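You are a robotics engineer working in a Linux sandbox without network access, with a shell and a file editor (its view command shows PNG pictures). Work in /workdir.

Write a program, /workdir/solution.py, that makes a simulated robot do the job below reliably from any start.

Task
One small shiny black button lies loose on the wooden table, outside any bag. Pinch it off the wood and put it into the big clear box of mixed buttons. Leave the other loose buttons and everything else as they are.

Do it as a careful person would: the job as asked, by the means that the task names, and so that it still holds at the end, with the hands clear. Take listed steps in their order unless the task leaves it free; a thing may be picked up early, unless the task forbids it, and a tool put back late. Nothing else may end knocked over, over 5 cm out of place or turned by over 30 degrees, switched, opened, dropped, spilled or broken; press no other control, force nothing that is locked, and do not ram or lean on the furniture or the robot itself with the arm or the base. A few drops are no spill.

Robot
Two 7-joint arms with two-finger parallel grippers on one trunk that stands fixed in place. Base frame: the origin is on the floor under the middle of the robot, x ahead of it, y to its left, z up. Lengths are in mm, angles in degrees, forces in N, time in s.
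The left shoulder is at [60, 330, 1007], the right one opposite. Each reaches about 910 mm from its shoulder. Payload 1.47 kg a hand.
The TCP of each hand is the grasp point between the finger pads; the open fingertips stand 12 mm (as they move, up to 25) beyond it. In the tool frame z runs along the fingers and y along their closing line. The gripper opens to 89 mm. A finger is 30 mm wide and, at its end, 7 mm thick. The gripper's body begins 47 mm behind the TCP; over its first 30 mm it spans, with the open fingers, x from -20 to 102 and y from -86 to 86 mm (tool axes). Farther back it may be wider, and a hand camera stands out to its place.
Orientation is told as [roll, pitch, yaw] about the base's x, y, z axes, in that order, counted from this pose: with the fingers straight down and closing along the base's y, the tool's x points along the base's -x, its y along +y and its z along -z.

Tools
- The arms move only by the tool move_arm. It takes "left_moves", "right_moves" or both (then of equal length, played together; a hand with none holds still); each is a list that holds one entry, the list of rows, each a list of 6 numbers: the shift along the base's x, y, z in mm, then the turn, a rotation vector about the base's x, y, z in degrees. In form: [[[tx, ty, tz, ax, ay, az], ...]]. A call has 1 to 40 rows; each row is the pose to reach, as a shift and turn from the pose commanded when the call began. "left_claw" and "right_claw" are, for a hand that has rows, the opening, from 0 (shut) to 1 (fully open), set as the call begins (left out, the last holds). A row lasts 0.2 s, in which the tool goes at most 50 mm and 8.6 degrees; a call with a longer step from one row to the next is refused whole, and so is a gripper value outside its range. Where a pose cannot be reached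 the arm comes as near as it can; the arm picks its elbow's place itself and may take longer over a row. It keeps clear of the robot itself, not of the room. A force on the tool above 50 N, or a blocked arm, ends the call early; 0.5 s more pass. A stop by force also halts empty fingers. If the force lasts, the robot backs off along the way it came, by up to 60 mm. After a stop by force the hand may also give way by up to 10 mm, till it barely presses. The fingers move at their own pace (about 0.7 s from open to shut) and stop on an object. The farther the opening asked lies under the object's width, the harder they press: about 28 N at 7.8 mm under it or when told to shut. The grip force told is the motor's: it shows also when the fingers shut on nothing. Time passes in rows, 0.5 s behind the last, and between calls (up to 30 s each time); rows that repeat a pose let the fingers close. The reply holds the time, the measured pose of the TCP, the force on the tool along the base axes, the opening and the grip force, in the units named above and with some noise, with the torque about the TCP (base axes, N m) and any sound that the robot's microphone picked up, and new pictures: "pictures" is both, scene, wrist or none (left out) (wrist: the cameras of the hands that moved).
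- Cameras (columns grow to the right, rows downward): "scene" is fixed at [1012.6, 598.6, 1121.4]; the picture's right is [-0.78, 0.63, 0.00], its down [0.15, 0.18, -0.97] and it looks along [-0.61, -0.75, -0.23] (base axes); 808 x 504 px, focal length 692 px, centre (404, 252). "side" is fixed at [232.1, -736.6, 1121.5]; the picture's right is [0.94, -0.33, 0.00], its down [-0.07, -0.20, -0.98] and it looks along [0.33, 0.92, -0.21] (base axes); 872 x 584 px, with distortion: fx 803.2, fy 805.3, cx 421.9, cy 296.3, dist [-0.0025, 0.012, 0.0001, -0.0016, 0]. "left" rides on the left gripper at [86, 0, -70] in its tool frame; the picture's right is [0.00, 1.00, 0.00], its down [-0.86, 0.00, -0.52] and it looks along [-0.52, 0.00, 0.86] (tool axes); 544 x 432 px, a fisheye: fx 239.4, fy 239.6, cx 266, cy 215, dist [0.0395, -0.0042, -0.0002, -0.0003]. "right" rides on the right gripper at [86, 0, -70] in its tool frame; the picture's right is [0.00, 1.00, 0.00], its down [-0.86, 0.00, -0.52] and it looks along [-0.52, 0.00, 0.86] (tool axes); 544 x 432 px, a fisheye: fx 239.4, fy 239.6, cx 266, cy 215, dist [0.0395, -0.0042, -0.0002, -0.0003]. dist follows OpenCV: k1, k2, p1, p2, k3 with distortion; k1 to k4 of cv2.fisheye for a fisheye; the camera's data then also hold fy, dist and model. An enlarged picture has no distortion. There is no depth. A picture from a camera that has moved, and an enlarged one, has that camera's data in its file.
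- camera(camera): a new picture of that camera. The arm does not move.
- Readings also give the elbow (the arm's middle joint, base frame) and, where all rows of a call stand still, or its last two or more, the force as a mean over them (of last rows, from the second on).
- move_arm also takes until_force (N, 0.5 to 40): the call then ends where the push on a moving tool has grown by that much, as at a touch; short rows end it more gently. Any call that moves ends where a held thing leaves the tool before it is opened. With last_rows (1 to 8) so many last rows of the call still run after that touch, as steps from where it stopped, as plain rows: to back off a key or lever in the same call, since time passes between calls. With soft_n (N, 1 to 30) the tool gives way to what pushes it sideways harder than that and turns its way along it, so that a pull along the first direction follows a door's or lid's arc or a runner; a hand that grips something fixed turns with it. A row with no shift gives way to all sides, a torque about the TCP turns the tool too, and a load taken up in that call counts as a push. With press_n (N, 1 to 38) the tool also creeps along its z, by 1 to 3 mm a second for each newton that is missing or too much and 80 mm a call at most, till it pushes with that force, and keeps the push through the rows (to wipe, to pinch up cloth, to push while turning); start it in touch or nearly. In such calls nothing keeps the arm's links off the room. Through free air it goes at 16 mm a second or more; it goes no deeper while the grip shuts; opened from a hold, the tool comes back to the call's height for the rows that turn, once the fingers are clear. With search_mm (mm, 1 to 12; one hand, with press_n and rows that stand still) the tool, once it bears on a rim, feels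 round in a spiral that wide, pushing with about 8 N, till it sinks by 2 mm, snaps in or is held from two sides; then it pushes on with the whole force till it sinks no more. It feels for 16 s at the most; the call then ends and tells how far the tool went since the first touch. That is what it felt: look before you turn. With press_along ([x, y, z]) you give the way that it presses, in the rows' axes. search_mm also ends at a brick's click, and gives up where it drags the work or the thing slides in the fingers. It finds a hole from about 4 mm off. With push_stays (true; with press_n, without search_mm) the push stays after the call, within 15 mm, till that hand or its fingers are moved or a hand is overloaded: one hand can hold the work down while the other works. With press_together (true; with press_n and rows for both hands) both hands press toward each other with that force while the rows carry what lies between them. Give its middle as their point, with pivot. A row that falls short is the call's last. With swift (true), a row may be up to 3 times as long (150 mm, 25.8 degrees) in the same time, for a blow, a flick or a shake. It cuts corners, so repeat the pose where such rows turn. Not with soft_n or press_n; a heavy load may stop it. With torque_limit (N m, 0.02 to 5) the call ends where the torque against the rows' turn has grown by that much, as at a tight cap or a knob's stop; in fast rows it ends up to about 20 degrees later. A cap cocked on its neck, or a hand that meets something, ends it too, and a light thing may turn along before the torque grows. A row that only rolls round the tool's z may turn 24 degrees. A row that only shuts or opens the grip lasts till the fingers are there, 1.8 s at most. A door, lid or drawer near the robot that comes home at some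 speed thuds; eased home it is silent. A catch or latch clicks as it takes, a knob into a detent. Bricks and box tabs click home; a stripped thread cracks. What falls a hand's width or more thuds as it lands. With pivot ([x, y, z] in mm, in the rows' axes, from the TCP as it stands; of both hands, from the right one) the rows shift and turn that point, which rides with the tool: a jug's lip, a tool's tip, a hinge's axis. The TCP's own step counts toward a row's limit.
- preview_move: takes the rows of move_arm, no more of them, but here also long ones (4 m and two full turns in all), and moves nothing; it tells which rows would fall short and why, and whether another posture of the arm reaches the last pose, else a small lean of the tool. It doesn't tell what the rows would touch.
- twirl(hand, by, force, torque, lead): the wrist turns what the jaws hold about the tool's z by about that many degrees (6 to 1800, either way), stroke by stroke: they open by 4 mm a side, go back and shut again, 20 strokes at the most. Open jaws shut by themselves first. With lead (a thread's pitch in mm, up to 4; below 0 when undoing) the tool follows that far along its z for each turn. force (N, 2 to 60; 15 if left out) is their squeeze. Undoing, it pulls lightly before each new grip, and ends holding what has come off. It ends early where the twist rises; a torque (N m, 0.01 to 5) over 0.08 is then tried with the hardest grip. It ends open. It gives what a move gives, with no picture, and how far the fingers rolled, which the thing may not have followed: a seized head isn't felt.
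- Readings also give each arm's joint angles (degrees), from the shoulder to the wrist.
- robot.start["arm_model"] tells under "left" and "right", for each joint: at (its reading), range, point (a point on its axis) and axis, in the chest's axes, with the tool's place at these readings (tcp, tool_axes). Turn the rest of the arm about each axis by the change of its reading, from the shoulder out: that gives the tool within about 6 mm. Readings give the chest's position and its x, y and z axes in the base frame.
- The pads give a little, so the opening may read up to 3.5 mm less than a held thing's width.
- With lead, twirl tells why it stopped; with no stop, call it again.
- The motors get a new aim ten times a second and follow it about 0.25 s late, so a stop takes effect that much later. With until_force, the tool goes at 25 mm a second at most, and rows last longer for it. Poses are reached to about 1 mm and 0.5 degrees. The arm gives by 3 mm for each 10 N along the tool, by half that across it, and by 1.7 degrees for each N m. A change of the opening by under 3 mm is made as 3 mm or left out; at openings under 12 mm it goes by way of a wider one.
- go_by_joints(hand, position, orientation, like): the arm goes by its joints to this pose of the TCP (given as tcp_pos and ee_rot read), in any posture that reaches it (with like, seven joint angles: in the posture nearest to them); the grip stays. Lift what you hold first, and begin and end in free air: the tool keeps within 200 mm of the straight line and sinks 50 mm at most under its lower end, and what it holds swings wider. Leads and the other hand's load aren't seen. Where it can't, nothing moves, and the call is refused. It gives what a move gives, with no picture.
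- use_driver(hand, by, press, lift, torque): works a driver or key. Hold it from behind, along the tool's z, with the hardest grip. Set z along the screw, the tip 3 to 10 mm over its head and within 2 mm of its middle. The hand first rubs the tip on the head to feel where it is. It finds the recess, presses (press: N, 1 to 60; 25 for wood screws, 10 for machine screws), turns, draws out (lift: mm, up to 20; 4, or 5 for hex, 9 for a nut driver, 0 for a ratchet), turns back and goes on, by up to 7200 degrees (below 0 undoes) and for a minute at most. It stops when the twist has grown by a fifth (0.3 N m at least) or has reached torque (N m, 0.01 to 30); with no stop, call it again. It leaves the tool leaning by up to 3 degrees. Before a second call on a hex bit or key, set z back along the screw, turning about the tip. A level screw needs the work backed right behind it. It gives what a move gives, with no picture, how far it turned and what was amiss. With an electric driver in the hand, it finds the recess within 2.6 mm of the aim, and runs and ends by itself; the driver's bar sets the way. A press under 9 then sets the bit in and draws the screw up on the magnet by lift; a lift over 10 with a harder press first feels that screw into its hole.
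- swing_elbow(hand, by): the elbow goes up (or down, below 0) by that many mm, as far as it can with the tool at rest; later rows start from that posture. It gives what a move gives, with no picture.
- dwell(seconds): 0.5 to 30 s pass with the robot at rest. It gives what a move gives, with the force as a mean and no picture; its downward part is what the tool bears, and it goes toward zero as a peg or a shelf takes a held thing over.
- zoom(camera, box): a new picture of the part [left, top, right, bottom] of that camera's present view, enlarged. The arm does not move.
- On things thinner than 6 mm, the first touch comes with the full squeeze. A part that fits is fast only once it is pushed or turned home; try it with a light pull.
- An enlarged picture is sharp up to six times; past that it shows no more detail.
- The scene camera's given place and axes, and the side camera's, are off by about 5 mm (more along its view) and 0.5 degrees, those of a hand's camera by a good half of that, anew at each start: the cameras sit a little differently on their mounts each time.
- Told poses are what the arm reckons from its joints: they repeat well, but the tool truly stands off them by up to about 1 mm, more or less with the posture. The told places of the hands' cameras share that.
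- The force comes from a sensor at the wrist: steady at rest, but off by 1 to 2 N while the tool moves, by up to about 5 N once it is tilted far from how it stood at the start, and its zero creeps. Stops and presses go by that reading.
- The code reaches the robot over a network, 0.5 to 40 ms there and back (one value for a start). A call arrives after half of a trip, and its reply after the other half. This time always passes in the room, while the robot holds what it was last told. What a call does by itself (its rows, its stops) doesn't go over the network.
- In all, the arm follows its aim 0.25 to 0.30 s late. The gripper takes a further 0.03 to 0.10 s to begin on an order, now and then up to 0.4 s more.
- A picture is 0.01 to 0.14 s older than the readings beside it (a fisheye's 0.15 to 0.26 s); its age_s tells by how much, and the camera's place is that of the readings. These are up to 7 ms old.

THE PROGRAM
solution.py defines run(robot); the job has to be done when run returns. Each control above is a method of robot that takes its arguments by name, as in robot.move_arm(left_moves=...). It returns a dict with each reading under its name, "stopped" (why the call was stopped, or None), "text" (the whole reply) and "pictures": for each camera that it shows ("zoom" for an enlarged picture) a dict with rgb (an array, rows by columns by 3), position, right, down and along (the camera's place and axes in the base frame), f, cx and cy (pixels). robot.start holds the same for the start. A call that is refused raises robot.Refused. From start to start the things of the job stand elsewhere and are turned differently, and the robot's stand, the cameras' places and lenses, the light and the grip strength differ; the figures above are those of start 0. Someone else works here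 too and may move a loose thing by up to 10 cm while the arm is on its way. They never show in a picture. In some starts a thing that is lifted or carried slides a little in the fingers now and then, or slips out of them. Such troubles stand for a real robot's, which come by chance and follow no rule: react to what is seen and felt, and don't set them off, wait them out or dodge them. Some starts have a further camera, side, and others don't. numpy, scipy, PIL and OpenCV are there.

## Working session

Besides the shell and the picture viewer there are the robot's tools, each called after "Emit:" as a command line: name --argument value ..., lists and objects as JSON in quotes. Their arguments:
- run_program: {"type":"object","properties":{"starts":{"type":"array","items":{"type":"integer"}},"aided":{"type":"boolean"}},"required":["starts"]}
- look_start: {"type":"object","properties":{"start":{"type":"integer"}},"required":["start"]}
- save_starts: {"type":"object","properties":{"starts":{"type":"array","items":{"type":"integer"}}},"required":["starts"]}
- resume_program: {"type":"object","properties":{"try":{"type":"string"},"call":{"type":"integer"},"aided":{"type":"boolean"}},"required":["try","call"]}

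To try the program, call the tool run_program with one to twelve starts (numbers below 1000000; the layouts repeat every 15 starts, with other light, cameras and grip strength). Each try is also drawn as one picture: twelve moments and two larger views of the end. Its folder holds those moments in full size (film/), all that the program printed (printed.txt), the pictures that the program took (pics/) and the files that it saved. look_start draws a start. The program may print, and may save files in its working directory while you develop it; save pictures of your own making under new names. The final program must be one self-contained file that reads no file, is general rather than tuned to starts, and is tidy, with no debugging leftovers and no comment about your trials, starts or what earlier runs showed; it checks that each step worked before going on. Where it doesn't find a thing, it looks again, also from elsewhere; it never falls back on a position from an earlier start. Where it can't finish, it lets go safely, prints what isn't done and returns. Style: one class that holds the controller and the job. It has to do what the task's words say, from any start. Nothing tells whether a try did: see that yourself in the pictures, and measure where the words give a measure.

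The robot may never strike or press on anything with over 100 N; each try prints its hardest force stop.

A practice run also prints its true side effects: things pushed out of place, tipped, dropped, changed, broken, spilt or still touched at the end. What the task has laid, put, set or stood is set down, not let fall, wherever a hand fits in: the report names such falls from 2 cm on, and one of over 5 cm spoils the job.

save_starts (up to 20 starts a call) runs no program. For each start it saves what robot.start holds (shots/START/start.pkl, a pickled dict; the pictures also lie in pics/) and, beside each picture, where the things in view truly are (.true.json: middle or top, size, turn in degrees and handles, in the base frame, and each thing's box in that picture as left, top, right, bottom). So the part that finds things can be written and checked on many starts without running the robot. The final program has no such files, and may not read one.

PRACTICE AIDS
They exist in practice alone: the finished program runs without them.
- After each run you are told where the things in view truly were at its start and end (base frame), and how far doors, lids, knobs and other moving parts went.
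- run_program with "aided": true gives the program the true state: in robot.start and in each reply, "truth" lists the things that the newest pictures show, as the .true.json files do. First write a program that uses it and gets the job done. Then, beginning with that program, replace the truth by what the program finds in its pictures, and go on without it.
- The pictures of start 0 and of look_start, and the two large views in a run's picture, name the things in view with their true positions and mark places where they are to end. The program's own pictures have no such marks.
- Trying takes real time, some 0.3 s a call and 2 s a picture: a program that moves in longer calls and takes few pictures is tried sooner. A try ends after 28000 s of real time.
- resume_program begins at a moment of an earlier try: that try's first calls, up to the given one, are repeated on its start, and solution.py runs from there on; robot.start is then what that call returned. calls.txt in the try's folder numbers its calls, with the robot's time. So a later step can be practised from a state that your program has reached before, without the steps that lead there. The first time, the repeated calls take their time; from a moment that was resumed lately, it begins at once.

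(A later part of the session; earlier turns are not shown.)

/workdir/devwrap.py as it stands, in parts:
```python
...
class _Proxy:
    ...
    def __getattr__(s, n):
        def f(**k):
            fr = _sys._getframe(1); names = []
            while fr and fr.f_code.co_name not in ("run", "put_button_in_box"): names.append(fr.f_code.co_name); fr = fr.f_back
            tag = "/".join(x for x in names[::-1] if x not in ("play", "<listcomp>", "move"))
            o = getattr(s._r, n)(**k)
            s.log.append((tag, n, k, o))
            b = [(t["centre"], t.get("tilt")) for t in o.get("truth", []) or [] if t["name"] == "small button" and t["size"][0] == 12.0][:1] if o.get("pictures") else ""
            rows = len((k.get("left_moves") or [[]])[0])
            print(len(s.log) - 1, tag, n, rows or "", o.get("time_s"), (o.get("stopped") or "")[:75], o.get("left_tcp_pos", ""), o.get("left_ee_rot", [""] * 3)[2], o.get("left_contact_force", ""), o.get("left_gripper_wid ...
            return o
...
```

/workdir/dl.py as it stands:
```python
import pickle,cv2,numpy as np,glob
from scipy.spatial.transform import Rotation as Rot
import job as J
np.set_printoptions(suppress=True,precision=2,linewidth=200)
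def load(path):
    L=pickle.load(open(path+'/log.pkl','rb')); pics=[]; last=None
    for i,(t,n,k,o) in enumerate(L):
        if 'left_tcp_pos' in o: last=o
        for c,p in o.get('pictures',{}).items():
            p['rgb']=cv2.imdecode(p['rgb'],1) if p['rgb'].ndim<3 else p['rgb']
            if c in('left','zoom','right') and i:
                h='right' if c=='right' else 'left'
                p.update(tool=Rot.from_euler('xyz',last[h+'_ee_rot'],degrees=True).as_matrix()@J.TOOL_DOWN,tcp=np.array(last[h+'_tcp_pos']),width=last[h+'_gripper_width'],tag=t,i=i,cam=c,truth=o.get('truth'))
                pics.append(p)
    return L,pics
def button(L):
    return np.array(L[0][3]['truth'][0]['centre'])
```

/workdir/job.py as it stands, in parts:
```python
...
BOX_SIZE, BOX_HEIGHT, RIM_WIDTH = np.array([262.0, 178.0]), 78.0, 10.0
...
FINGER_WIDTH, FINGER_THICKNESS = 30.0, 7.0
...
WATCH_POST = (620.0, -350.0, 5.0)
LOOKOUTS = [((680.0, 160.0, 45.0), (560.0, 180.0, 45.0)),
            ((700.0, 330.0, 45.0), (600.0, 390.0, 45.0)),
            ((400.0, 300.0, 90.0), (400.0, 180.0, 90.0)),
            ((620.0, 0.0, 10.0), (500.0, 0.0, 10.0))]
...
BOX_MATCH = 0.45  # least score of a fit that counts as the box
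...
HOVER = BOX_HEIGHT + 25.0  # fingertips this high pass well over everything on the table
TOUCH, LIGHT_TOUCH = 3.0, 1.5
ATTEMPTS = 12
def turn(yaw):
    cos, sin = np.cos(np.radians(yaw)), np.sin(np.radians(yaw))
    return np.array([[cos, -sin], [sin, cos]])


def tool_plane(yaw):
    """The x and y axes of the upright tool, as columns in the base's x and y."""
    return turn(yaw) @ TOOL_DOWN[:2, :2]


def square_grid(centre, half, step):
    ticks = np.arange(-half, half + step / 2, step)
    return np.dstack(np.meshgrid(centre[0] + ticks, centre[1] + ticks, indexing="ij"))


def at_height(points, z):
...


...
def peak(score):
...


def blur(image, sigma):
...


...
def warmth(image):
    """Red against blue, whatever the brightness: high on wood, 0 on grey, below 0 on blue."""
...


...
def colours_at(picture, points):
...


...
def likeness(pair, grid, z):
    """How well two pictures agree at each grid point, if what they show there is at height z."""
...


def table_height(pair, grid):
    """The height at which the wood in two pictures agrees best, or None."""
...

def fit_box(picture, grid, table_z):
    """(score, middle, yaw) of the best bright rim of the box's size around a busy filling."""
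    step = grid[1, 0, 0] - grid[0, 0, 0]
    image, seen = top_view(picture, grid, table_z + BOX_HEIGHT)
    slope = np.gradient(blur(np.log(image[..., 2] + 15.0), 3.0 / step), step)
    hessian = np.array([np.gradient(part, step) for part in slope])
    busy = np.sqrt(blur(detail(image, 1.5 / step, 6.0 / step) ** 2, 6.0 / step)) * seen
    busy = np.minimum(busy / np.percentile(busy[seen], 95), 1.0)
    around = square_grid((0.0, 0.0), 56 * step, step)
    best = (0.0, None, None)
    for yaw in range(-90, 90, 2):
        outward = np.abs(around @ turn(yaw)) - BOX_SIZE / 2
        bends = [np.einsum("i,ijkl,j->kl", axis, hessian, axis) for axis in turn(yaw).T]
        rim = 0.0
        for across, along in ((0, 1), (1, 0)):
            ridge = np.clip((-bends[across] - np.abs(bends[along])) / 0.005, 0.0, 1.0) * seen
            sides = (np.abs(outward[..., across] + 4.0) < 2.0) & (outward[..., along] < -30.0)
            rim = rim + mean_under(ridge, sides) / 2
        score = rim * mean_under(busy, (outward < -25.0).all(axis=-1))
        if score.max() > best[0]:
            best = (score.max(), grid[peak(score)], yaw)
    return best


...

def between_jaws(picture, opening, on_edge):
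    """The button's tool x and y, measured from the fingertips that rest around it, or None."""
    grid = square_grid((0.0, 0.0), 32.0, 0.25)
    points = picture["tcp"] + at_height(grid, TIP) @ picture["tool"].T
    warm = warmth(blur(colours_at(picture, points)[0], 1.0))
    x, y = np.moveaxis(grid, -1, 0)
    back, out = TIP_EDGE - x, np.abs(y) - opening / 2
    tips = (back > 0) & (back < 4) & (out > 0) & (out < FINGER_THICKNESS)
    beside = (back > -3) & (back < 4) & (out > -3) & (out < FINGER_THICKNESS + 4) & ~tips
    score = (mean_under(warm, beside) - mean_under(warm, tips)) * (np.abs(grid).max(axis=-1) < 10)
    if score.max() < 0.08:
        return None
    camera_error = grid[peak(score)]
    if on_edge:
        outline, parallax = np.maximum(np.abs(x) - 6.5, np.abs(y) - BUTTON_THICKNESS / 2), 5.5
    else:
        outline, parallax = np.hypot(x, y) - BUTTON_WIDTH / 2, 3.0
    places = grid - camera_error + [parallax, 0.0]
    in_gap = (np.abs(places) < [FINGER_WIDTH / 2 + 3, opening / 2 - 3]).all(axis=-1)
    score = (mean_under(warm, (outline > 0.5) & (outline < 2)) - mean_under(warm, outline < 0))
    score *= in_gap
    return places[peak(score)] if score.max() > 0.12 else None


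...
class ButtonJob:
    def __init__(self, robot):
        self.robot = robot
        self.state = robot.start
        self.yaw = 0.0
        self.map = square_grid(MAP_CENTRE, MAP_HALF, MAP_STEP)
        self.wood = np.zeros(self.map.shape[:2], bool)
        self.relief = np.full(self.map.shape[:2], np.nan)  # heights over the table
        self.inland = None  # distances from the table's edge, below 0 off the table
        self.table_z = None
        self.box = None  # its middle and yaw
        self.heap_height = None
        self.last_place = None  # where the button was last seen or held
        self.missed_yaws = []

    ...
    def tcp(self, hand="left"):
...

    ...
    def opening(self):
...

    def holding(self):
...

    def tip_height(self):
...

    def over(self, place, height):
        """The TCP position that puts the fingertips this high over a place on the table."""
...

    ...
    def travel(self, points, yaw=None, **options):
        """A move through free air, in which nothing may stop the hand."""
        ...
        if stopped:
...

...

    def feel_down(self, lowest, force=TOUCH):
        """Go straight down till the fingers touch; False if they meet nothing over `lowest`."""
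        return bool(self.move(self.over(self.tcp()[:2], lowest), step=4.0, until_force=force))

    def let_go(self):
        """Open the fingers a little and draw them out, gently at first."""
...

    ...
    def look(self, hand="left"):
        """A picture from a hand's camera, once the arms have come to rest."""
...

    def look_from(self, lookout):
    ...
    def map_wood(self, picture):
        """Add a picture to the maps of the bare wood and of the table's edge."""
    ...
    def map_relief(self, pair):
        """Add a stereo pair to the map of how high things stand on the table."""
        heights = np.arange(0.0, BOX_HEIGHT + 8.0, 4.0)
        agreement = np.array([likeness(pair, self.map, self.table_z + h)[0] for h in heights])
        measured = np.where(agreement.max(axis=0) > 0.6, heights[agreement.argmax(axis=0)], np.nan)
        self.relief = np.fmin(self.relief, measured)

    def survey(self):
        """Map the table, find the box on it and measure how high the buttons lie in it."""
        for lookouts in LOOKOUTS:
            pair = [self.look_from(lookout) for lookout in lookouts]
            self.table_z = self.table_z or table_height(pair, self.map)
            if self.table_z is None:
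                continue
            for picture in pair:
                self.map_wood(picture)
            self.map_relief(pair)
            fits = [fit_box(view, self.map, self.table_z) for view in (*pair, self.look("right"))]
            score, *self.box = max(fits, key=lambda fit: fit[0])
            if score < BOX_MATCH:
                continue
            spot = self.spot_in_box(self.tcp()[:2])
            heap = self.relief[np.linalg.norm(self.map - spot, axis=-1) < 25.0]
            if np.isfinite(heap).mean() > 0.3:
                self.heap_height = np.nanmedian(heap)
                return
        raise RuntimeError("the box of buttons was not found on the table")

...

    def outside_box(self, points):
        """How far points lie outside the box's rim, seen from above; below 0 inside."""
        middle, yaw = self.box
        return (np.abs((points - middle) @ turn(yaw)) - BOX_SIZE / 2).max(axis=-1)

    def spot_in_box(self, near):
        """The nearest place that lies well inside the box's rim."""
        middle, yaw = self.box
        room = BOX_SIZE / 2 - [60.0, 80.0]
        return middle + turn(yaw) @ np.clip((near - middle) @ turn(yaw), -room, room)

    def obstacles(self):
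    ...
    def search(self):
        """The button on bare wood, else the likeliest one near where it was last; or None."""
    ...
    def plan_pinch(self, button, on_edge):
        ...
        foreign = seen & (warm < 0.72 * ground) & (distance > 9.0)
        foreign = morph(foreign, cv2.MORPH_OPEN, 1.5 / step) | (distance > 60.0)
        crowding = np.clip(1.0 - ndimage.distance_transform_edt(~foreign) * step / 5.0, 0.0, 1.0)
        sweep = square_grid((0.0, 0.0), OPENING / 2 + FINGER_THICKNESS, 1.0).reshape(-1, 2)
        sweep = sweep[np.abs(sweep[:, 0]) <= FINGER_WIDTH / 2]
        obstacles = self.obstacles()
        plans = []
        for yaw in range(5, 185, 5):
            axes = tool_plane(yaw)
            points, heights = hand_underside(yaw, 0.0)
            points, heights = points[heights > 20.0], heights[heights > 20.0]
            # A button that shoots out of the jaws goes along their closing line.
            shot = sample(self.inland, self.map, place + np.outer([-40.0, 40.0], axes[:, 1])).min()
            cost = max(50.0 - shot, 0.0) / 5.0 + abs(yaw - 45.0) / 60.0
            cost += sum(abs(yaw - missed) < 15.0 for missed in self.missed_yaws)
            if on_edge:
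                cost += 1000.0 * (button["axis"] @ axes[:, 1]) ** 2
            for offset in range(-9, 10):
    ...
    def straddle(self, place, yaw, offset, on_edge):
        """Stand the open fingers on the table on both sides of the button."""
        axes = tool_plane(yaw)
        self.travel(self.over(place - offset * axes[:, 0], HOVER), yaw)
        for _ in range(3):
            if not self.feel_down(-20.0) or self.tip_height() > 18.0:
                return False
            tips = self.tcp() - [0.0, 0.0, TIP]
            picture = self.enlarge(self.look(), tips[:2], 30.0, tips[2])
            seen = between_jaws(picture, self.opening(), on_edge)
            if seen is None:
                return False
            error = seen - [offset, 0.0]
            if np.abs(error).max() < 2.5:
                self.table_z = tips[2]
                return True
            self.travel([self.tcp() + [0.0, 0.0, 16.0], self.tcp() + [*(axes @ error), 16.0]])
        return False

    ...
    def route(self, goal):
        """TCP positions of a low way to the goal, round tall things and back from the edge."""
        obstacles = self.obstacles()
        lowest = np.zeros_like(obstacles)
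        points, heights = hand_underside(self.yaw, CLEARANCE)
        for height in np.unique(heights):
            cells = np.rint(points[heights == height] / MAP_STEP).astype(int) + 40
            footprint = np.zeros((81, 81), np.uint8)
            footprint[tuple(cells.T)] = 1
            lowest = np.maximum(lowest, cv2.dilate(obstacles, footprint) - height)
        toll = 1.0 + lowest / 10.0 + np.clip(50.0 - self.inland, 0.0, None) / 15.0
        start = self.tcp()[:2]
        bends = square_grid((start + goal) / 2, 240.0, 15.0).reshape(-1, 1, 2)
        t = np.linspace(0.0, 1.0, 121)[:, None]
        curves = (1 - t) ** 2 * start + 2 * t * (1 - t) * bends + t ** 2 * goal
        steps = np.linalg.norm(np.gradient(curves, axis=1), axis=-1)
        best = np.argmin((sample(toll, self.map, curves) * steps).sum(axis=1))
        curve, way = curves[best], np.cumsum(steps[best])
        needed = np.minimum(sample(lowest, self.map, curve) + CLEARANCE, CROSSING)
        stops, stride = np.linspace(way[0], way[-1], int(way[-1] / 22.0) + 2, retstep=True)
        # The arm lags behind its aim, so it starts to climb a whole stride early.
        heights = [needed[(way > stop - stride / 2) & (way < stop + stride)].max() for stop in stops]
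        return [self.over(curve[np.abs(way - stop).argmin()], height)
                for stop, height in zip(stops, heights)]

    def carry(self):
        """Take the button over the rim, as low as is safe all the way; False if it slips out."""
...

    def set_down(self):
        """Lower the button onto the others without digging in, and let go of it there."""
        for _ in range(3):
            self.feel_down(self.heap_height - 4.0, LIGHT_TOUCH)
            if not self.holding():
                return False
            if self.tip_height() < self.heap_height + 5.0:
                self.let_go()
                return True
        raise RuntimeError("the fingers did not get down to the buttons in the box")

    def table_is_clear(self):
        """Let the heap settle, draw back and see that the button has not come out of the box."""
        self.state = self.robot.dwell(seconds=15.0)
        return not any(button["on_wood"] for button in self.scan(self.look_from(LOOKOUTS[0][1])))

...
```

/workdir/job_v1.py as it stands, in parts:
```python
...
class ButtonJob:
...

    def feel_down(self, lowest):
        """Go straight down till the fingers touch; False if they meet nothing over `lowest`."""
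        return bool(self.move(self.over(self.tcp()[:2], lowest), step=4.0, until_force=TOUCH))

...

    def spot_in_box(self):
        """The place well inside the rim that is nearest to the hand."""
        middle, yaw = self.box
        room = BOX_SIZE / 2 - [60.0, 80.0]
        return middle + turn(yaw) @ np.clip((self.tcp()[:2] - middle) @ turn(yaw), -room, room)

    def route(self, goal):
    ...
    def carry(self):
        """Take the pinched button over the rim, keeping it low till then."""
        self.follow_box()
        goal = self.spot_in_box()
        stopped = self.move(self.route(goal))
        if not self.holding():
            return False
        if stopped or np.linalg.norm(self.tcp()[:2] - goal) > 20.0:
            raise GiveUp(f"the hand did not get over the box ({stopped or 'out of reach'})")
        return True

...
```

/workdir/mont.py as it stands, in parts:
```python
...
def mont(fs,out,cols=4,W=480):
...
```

View /workdir/v/m.png

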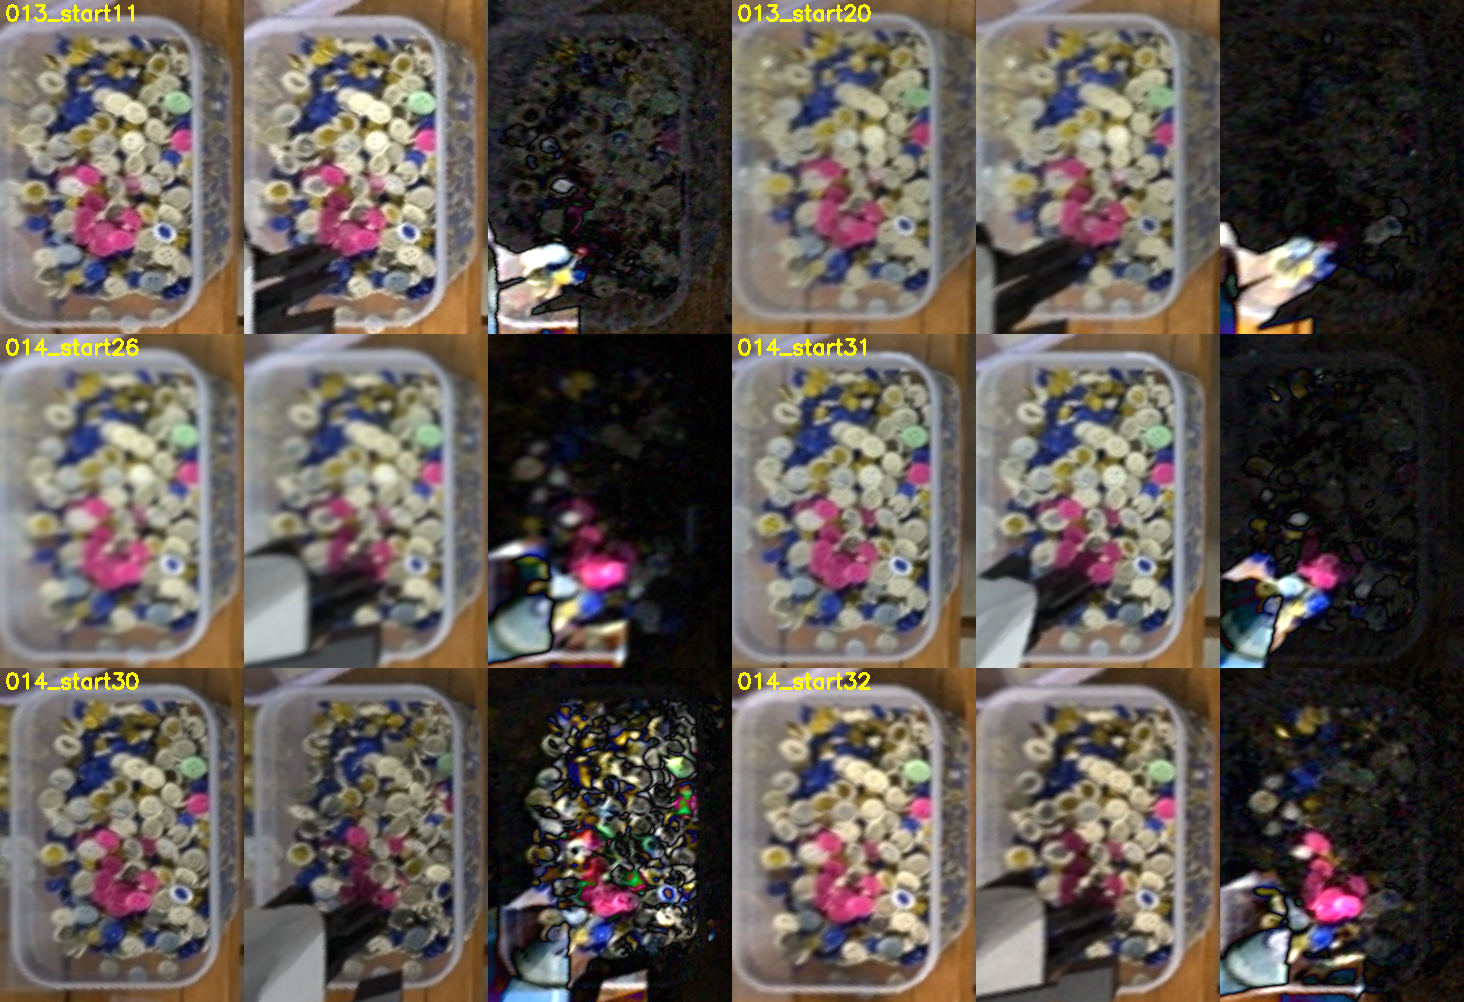

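```bash
cd /workdir && cat > t17.py <<'E'
from dl import *; from mont import mont
import sys,types
from scipy import ndimage
maps=[];ims=[]
for r in sorted(glob.glob('runs/01[234]*')):
    L,P=load(r)
    box=np.array([t for t in L[0][3]['truth'] if t['name']=='button box'][0]['centre'])
    F=[p for p in P if p['cam']=='left'][:2]
    G=J.square_grid(J.MAP_CENTRE,J.MAP_HALF,3.)
    z0=J.table_height(F,G)
    def fine(grid):
        lv=np.arange(z0-6,z0+6.1,1.); sc=[]
        for z in lv:
            a,w=J.likeness(F,grid,z); sc.append(a[w].sum()/max(w.sum(),1))
        return lv[np.argmax(sc)]
    z1=fine(G)
    spot=box[:2]+J.turn(-44)@[-50,0]
    z2=fine(J.square_grid(spot,200,2.))
    g=J.square_grid((0,0),100,1.2)@J.turn(-44).T+box[:2]+J.turn(-44)@[-30,0]
    lv=np.arange(z0+20,z0+84,1.)
    A=np.array([J.likeness(F,g,z)[0] for z in lv]); H=lv[A.argmax(0)]; ok=A.max(0)>.6
    H=ndimage.median_filter(H,5)
    loc=J.square_grid((0,0),100,1.2)+[-30,0]
    zone=(np.abs(loc[...,0]+45)<40)&(np.abs(loc[...,1])<30)
    p=np.percentile(H[zone&ok],[10,50,90,98])
    print(r[5:],box[:2],z0,z1,z2,'abs',p-740,'rel',p-z1,'near',p-z2,ok[zone].mean().round(2)); maps.append([p[2]-740,p[2]-z0,p[2]-z1,p[2]-z2])
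    im=cv2.applyColorMap(np.clip((H-z1-35)*6,0,255).astype(np.uint8),cv2.COLORMAP_TURBO); im[~ok]=0; ims.append(im[::-1,::-1].copy())
print(np.mean(maps,0),np.std(maps,0))
mont(ims[:15],'v/m.png',5,300)
E
python t17.py
```

```text
012_start11 [722. -70.] 741.0 741.0 742.0 abs [54. 66. 70. 73.] rel [53. 65. 69. 72.] near [52. 64. 68. 71.] 0.91
012_start15 [652. -70.] 741.0 742.0 742.0 abs [53. 61. 68. 73.] rel [51. 59. 66. 71.] near [51. 59. 66. 71.] 0.63
012_start16 [652. -71.] 738.0 738.0 737.0 abs [51. 58. 63. 68.] rel [53. 60. 65. 70.] near [54. 61. 66. 71.] 0.59
012_start17 [722. -70.] 741.0 742.0 745.0 abs [52. 64. 70. 73.] rel [50. 62. 68. 71.] near [47. 59. 65. 68.] 0.94
012_start18 [687. -35.] 747.0 747.0 746.0 abs [56.  65.  70.2 75. ] rel [49.  58.  63.2 68. ] near [50.  59.  64.2 69. ] 0.82
012_start22 [722. -70.] 744.0 744.0 745.0 abs [56.7 68.  72.  75. ] rel [52.7 64.  68.  71. ] near [51.7 63.  67.  70. ] 0.9
013_start11 [722. -70.] 741.0 741.0 741.0 abs [55. 66. 69. 73.] rel [54. 65. 68. 72.] near [54. 65. 68. 72.] 0.86
013_start16 [652. -71.] 738.0 738.0 737.0 abs [51. 58. 63. 68.] rel [53. 60. 65. 70.] near [54. 61. 66. 71.] 0.59
013_start18 [687. -35.] 744.0 745.0 744.0 abs [53. 65. 70. 74.] rel [48. 60. 65. 69.] near [49. 61. 66. 70.] 0.86
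013_start20 [722.   0.] 744.0 742.0 743.0 abs [53. 63. 70. 74.] rel [51. 61. 68. 72.] near [50. 60. 67. 71.] 0.88
013_start23 [722.   0.] 744.0 743.0 743.0 abs [54. 64. 71. 75.] rel [51. 61. 68. 72.] near [51. 61. 68. 72.] 0.84
013_start24 [722. -71.] 741.0 740.0 739.0 abs [51. 62. 66. 69.] rel [51. 62. 66. 69.] near [52. 63. 67. 70.] 0.94
013_start26 [722. -70.] 741.0 742.0 742.0 abs [49. 61. 66. 69.] rel [47. 59. 64. 67.] near [47. 59. 64. 67.] 0.91
013_start27 [722. -70.] 744.0 743.0 744.0 abs [50. 63. 68. 71.] rel [47. 60. 65. 68.] near [46. 59. 64. 67.] 0.92
014_start23 [722.   0.] 741.0 742.0 743.0 abs [53. 64. 70. 74.] rel [51. 62. 68. 72.] near [50. 61. 67. 71.] 0.86
014_start26 [722. -70.] 741.0 742.0 742.0 abs [49. 61. 66. 69.] rel [47. 59. 64. 67.] near [47. 59. 64. 67.] 0.91
014_start27 [722. -70.] 744.0 744.0 743.0 abs [51. 63. 67. 70.] rel [47. 59. 63. 66.] near [48. 60. 64. 67.] 0.91
014_start29 [722. -71.] 750.0 749.0 748.0 abs [61. 71. 76. 79.] rel [52. 62. 67. 70.] near [53. 63. 68. 71.] 0.92
014_start30 [652. -70.] 747.0 746.0 745.0 abs [57. 64. 70. 73.] rel [51. 58. 64. 67.] near [52. 59. 65. 68.] 0.64
014_start31 [652. -70.] 738.0 739.0 739.0 abs [52. 60. 66. 69.] rel [53. 61. 67. 70.] near [53. 61. 67. 70.] 0.58
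014_start32 [722. -71.] 744.0 743.0 744.0 abs [54. 65. 70. 74.] rel [51. 62. 67. 71.] near [50. 61. 66. 70.] 0.93
014_start4 [722. -71.] 735.0 736.0 736.0 abs [45. 58. 62. 65.] rel [49. 62. 66. 69.] near [49. 62. 66. 69.] 0.9
[68.33 66.1  66.1  66.05] [3.19 1.87 1.77 1.38]
```

View /workdir/v/m.png

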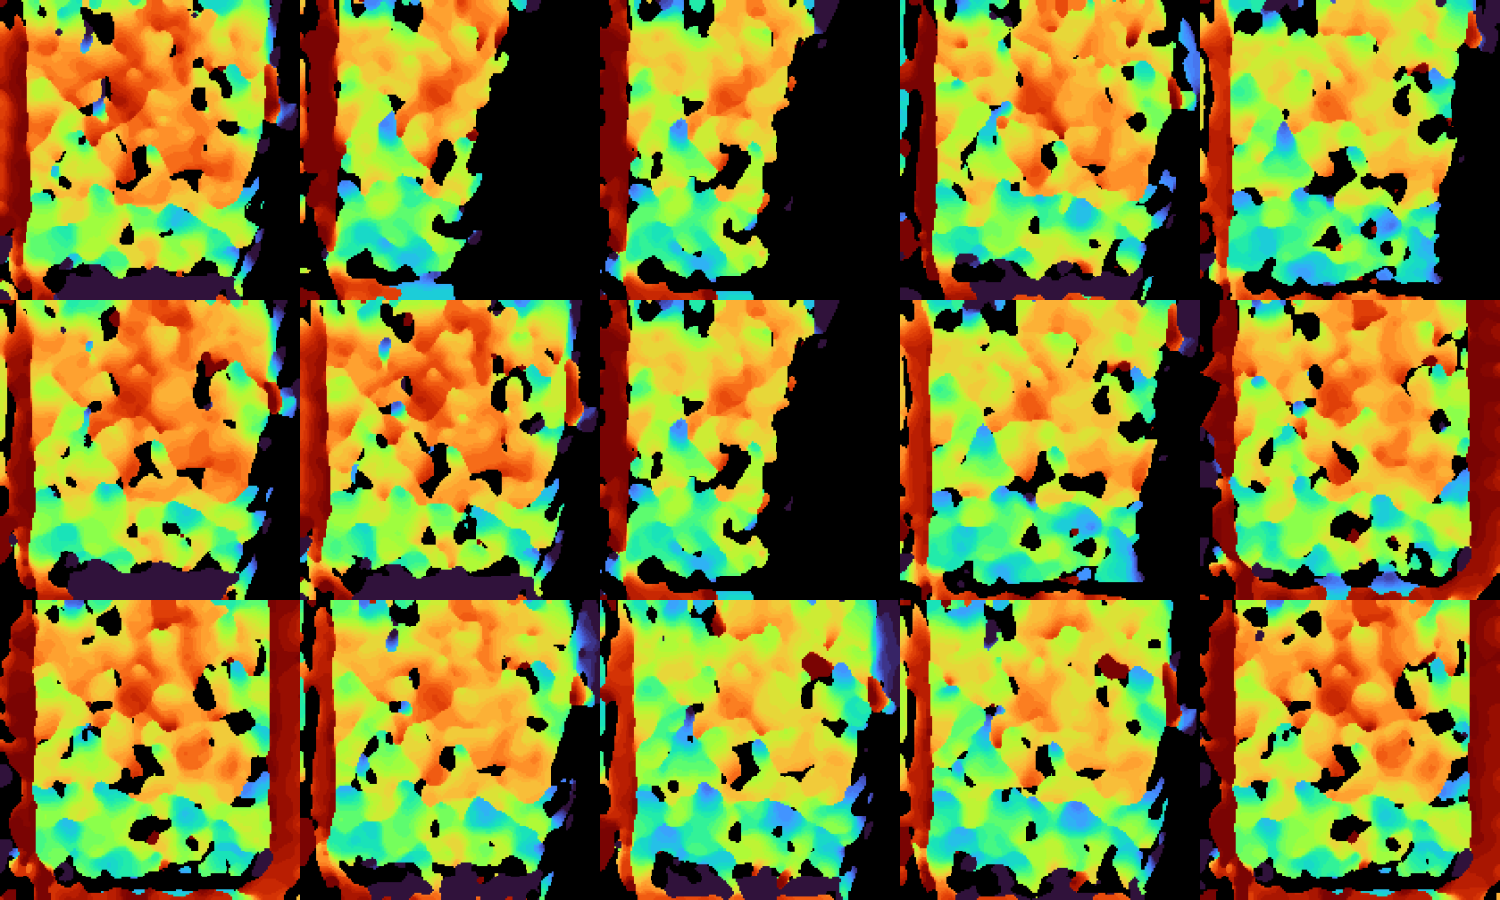

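```bash
cd /workdir && cat > t18.py <<'E'
from dl import *; from mont import mont
import sys
ims=[]
for r,idx in (('014_start31',(23,28,43,48)),('014_start4',(22,27,32,59,64)),('014_start30',(47,))):
    L,P=load('runs/'+r)
    for p in P:
        if p['i'] in idx:
            grid=J.square_grid((0,0),32,.2); pts=p['tcp']+J.at_height(grid,J.TIP)@p['tool'].T
            im=J.colours_at(p,pts)[0]
            res=J.between_jaws(p,p['width'],False)
            b=[t for t in p['truth'] if t['name']=='small button'][0]['centre']; tr=((np.array(b)-p['tcp'])@p['tool'])[:2]
            print(r,p['i'],res,tr)
            w=J.warmth(J.blur(im,1.2))
            ims+= [np.clip(im*1.5,0,255).astype(np.uint8)[...,::-1].copy(),cv2.applyColorMap(np.clip(w*400+40,0,255).astype(np.uint8),cv2.COLORMAP_TURBO)]
            cv2.putText(ims[-2],f"{r[9:]} {p['i']}",(2,18),0,.6,(0,255,255),2)
mont(ims,'v/m.png',6,280)
E
python t18.py
```

```text
014_start31 23 [-17.75   6.25] [ 4.38 -1.17]
014_start31 28 None [22.7 -7.9]
014_start31 43 [ 4.  -2.5] [ 3.69 -2.66]
014_start31 48 [-0.5  0.5] [-0.51  0.14]
014_start4 22 [-17.75   6.5 ] [-4.25  2.21]
014_start4 27 [-2.25 -3.75] [ 5.83 -5.26]
014_start4 32 [-7.  7.] [ 1.74 -0.28]
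014_start4 59 [-2.5  1. ] [-3.63  1.6 ]
014_start4 64 [-6.  0.] [-7.03  1.03]
014_start30 47 [-4.75 -1.25] [-4.1  -1.82]
```

View /workdir/v/m.png

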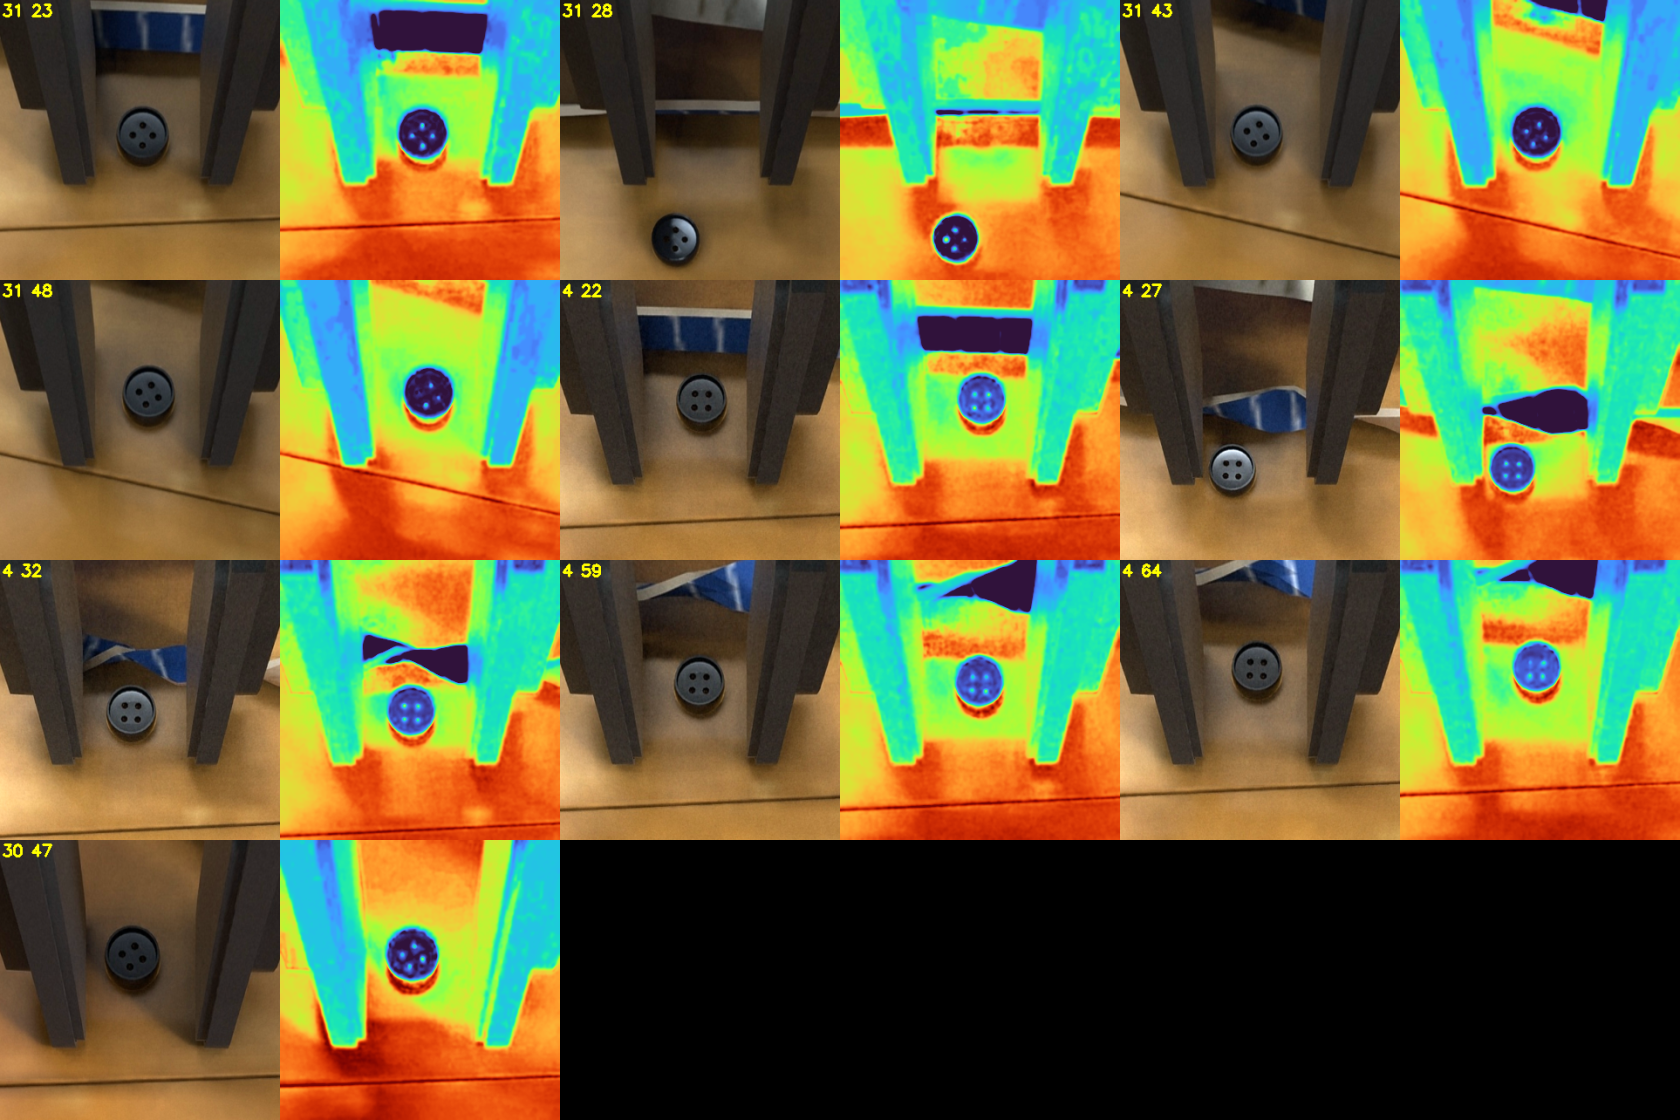

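```bash
cd /workdir && python - <<'E'
s=open('job.py').read()
s=s.replace('''def between_jaws(picture, opening, on_edge):
    """The button's tool x and y, measured from the fingertips that rest around it, or None."""''','''def between_jaws(picture, opening, aim, on_edge):
    """The button's tool x and y near `aim`, measured from the fingertips around it, or None."""''')
s=s.replace('''    warm = warmth(blur(colours_at(picture, points)[0], 1.0))
''','''    warm = np.maximum(warmth(blur(colours_at(picture, points)[0], 1.0)), 0.0)
''')
s=s.replace('''    in_gap = (np.abs(places) < [FINGER_WIDTH / 2 + 3, opening / 2 - 3]).all(axis=-1)
''','''    in_gap = (np.abs(places - aim) < [10.0, opening / 2 - 4.0]).all(axis=-1)
''')
s=s.replace('''        axes = tool_plane(yaw)
        self.travel(self.over(place - offset * axes[:, 0], HOVER), yaw)''','''        axes, aim = tool_plane(yaw), np.array([offset, 0.0])
        self.travel(self.over(place - axes @ aim, HOVER), yaw)''')
s=s.replace("between_jaws(picture, self.opening(), on_edge)","between_jaws(picture, self.opening(), aim, on_edge)").replace("error = seen - [offset, 0.0]","error = seen - aim")
open('job.py','w').write(s)
E
cat > t19.py <<'E'
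from dl import *; from mont import mont
import sys,re
E=[]
src=open('job.py').read().replace("return places[peak(score)] if score.max() > 0.12 else None","return places[peak(score)], score.max()"); ns={}; exec(src,ns)
for r in sorted(glob.glob('runs/*')):
    if r[5:8]<sys.argv[1]: continue
    try: L,P=load(r)
    except: continue
    offs=[];cur=0;M={}
    for line in open(r+'/log.txt'):
        m=re.search(r'plan_pinch \((-?\d+), (-?\d+)',line)
        if m: cur=int(m[2])
        if 'straddle/enlarge' in line: M[int(line.split()[0])]=cur
    for p in P:
        if p['i'] in M and p['truth']:
            b=[t for t in p['truth'] if t['name']=='small button']
            if not b: continue
            b=min(b,key=lambda t:np.linalg.norm(np.array(t['centre'])-p['tcp'])); tr=((np.array(b['centre'])-p['tcp'])@p['tool'])[:2]
            res=ns['between_jaws'](p,p['width'],np.array([M[p['i']],0.]),b['tilt']>45 and b['tilt']<135)
            if res is None: print(r,p['i'],'no tips'); continue
            e=res[0]-tr
            if np.abs(e).max()>2 or res[1]<.2: print(r,p['i'],res[0],tr,round(float(res[1]),2),b['tilt'])
            if np.abs(e).max()<3: E.append([*e,res[1]])
print(len(E),np.mean(E,0),np.std(E,0),np.min(E,0))
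E
python t19.py 007
```

```text
runs/009_start6 59 [5.25 0.75] [3.14 0.53] 0.39 0
runs/014_start31 28 [-1.    4.25] [22.7 -7.9] 0.08 0
runs/014_start4 27 [-2.25 -4.5 ] [ 5.83 -5.26] 0.17 0
58 [0.32 0.03 0.29] [0.72 0.64 0.04] [-1.41 -1.03  0.2 ]
```

```bash
cd /workdir && python - <<'E'
s=open('job.py').read()
s=s.replace('''def fit_box(picture''','''def stereo_heights(pair, grid, table_z, step):
    """How high over the table the things on a grid stand; NaN where the pictures don't tell."""
    heights = np.arange(0.0, BOX_HEIGHT + 8.0, step)
    agreement = np.array([likeness(pair, grid, table_z + height)[0] for height in heights])
    return np.where(agreement.max(axis=0) > 0.6, heights[agreement.argmax(axis=0)], np.nan)


def fit_box(picture''')
a=s.index("        heights = np.arange(0.0, BOX_HEIGHT + 8.0, 4.0)"); b=s.index("    def outside_box")
s=s[:a]+'''        self.relief = np.fmin(self.relief, stereo_heights(pair, self.map, self.table_z, 4.0))

    def survey(self):
        """Map the table, find the box on it and measure how high the buttons lie in it."""
        for lookouts in LOOKOUTS:
            pair = [self.look_from(lookout) for lookout in lookouts]
            self.table_z = self.table_z or table_height(pair, self.map)
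            if self.table_z is None:
                continue
            for picture in pair:
                self.map_wood(picture)
            self.map_relief(pair)
            fits = [fit_box(picture, self.map, self.table_z) for picture in pair]
            score, *self.box = max(fits, key=lambda fit: fit[0])
            if score < BOX_MATCH:
                continue
            grid = square_grid(self.box[0], 72.0, 1.2)
            heap = stereo_heights(pair, grid, self.table_z, 1.0)[self.outside_box(grid) < -55.0]
            if np.isfinite(heap).mean() > 0.5:
                self.heap_top = min(np.nanpercentile(heap, 97), BOX_HEIGHT)
                return
        raise RuntimeError("the box of buttons was not found on the table")

    def follow_box(self):
        """Check with the right hand's camera that nobody has moved the box."""
        score, middle, yaw = fit_box(self.look("right"), self.map, self.table_z)
        if score > BOX_MATCH and np.linalg.norm(middle - self.box[0]) > 30.0:
            self.box = [middle, yaw]

'''+s[b:]
s=s.replace("heap_height","heap_top")
s=s.replace('''    def spot_in_box(self, near):
        """The nearest place that lies well inside the box's rim."""
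        middle, yaw = self.box
        room = BOX_SIZE / 2 - [60.0, 80.0]
        return middle + turn(yaw) @ np.clip((near - middle) @ turn(yaw), -room, room)
''','''    def spot_in_box(self):
        """The place on the box's long axis, well inside the rim, that is nearest to the hand."""
        middle, yaw = self.box
        axis, room = turn(yaw)[:, 0], (BOX_SIZE[0] - BOX_SIZE[1]) / 2
        return middle + axis * np.clip((self.tcp()[:2] - middle) @ axis, -room, room)
''').replace("self.spot_in_box(self.tcp()[:2])","self.spot_in_box()")
a=s.index("    def set_down"); b=s.index("    def table_is_clear")
s=s[:a]+'''    def set_down(self):
        """Lower the button to the heap and let go; fingers that dig in would bring others out."""
        self.feel_down(self.heap_top + HEAP_GAP)
        if not self.holding():
            return False
        if self.tip_height() > self.heap_top + HEAP_GAP + 5.0:
            raise RuntimeError("the fingers did not get down to the buttons in the box")
        self.let_go()
        return True

'''+s[b:]
s=s.replace("TOUCH, LIGHT_TOUCH = 3.0, 1.5","HEAP_GAP = 4.0  # left between the fingertips and the highest buttons in the box\nTOUCH = 3.0")
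s=s.replace("def feel_down(self, lowest, force=TOUCH)","def feel_down(self, lowest)").replace("until_force=force","until_force=TOUCH")
s=s.replace("LOOKOUTS = [((680.0, 160.0, 45.0), (560.0, 180.0, 45.0)),","LOOKOUTS = [((650.0, 130.0, 45.0), (530.0, 150.0, 45.0)),")
s=s.replace('''        heights = [needed[(way > stop - stride / 2) & (way < stop + stride)].max() for stop in stops]
        return [self.over(curve[np.abs(way - stop).argmin()], height)
                for stop, height in zip(stops, heights)]
''','''        return [self.over(curve[np.abs(way - stop).argmin()],
                          needed[(way > stop - stride / 2) & (way < stop + stride)].max())
                for stop in stops]
''')
open('job.py','w').write(s)
E
sed -i 's/heap_height/heap_top/' devwrap.py; sed -i 's/px.short.append(f"{name}:{.ok. if r else/px.short.append(f"{name}:{(f'"'"'ok({j.heap_top:.0f})'"'"' if name == '"'"'set_down'"'"' else '"'"'ok'"'"') if r else/' devwrap.py; grep -n "px.short.append" devwrap.py
python -c "import job" && cat job.py devwrap.py > solution.py; python -m py_compile solution.py; awk 'length>100' job.py
```

```text
29:                px.short.append(f"{name}:{(f'ok({j.heap_top:.0f})' if name == 'set_down' else 'ok') if r else 'NO(' + extra + ')'}")
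```

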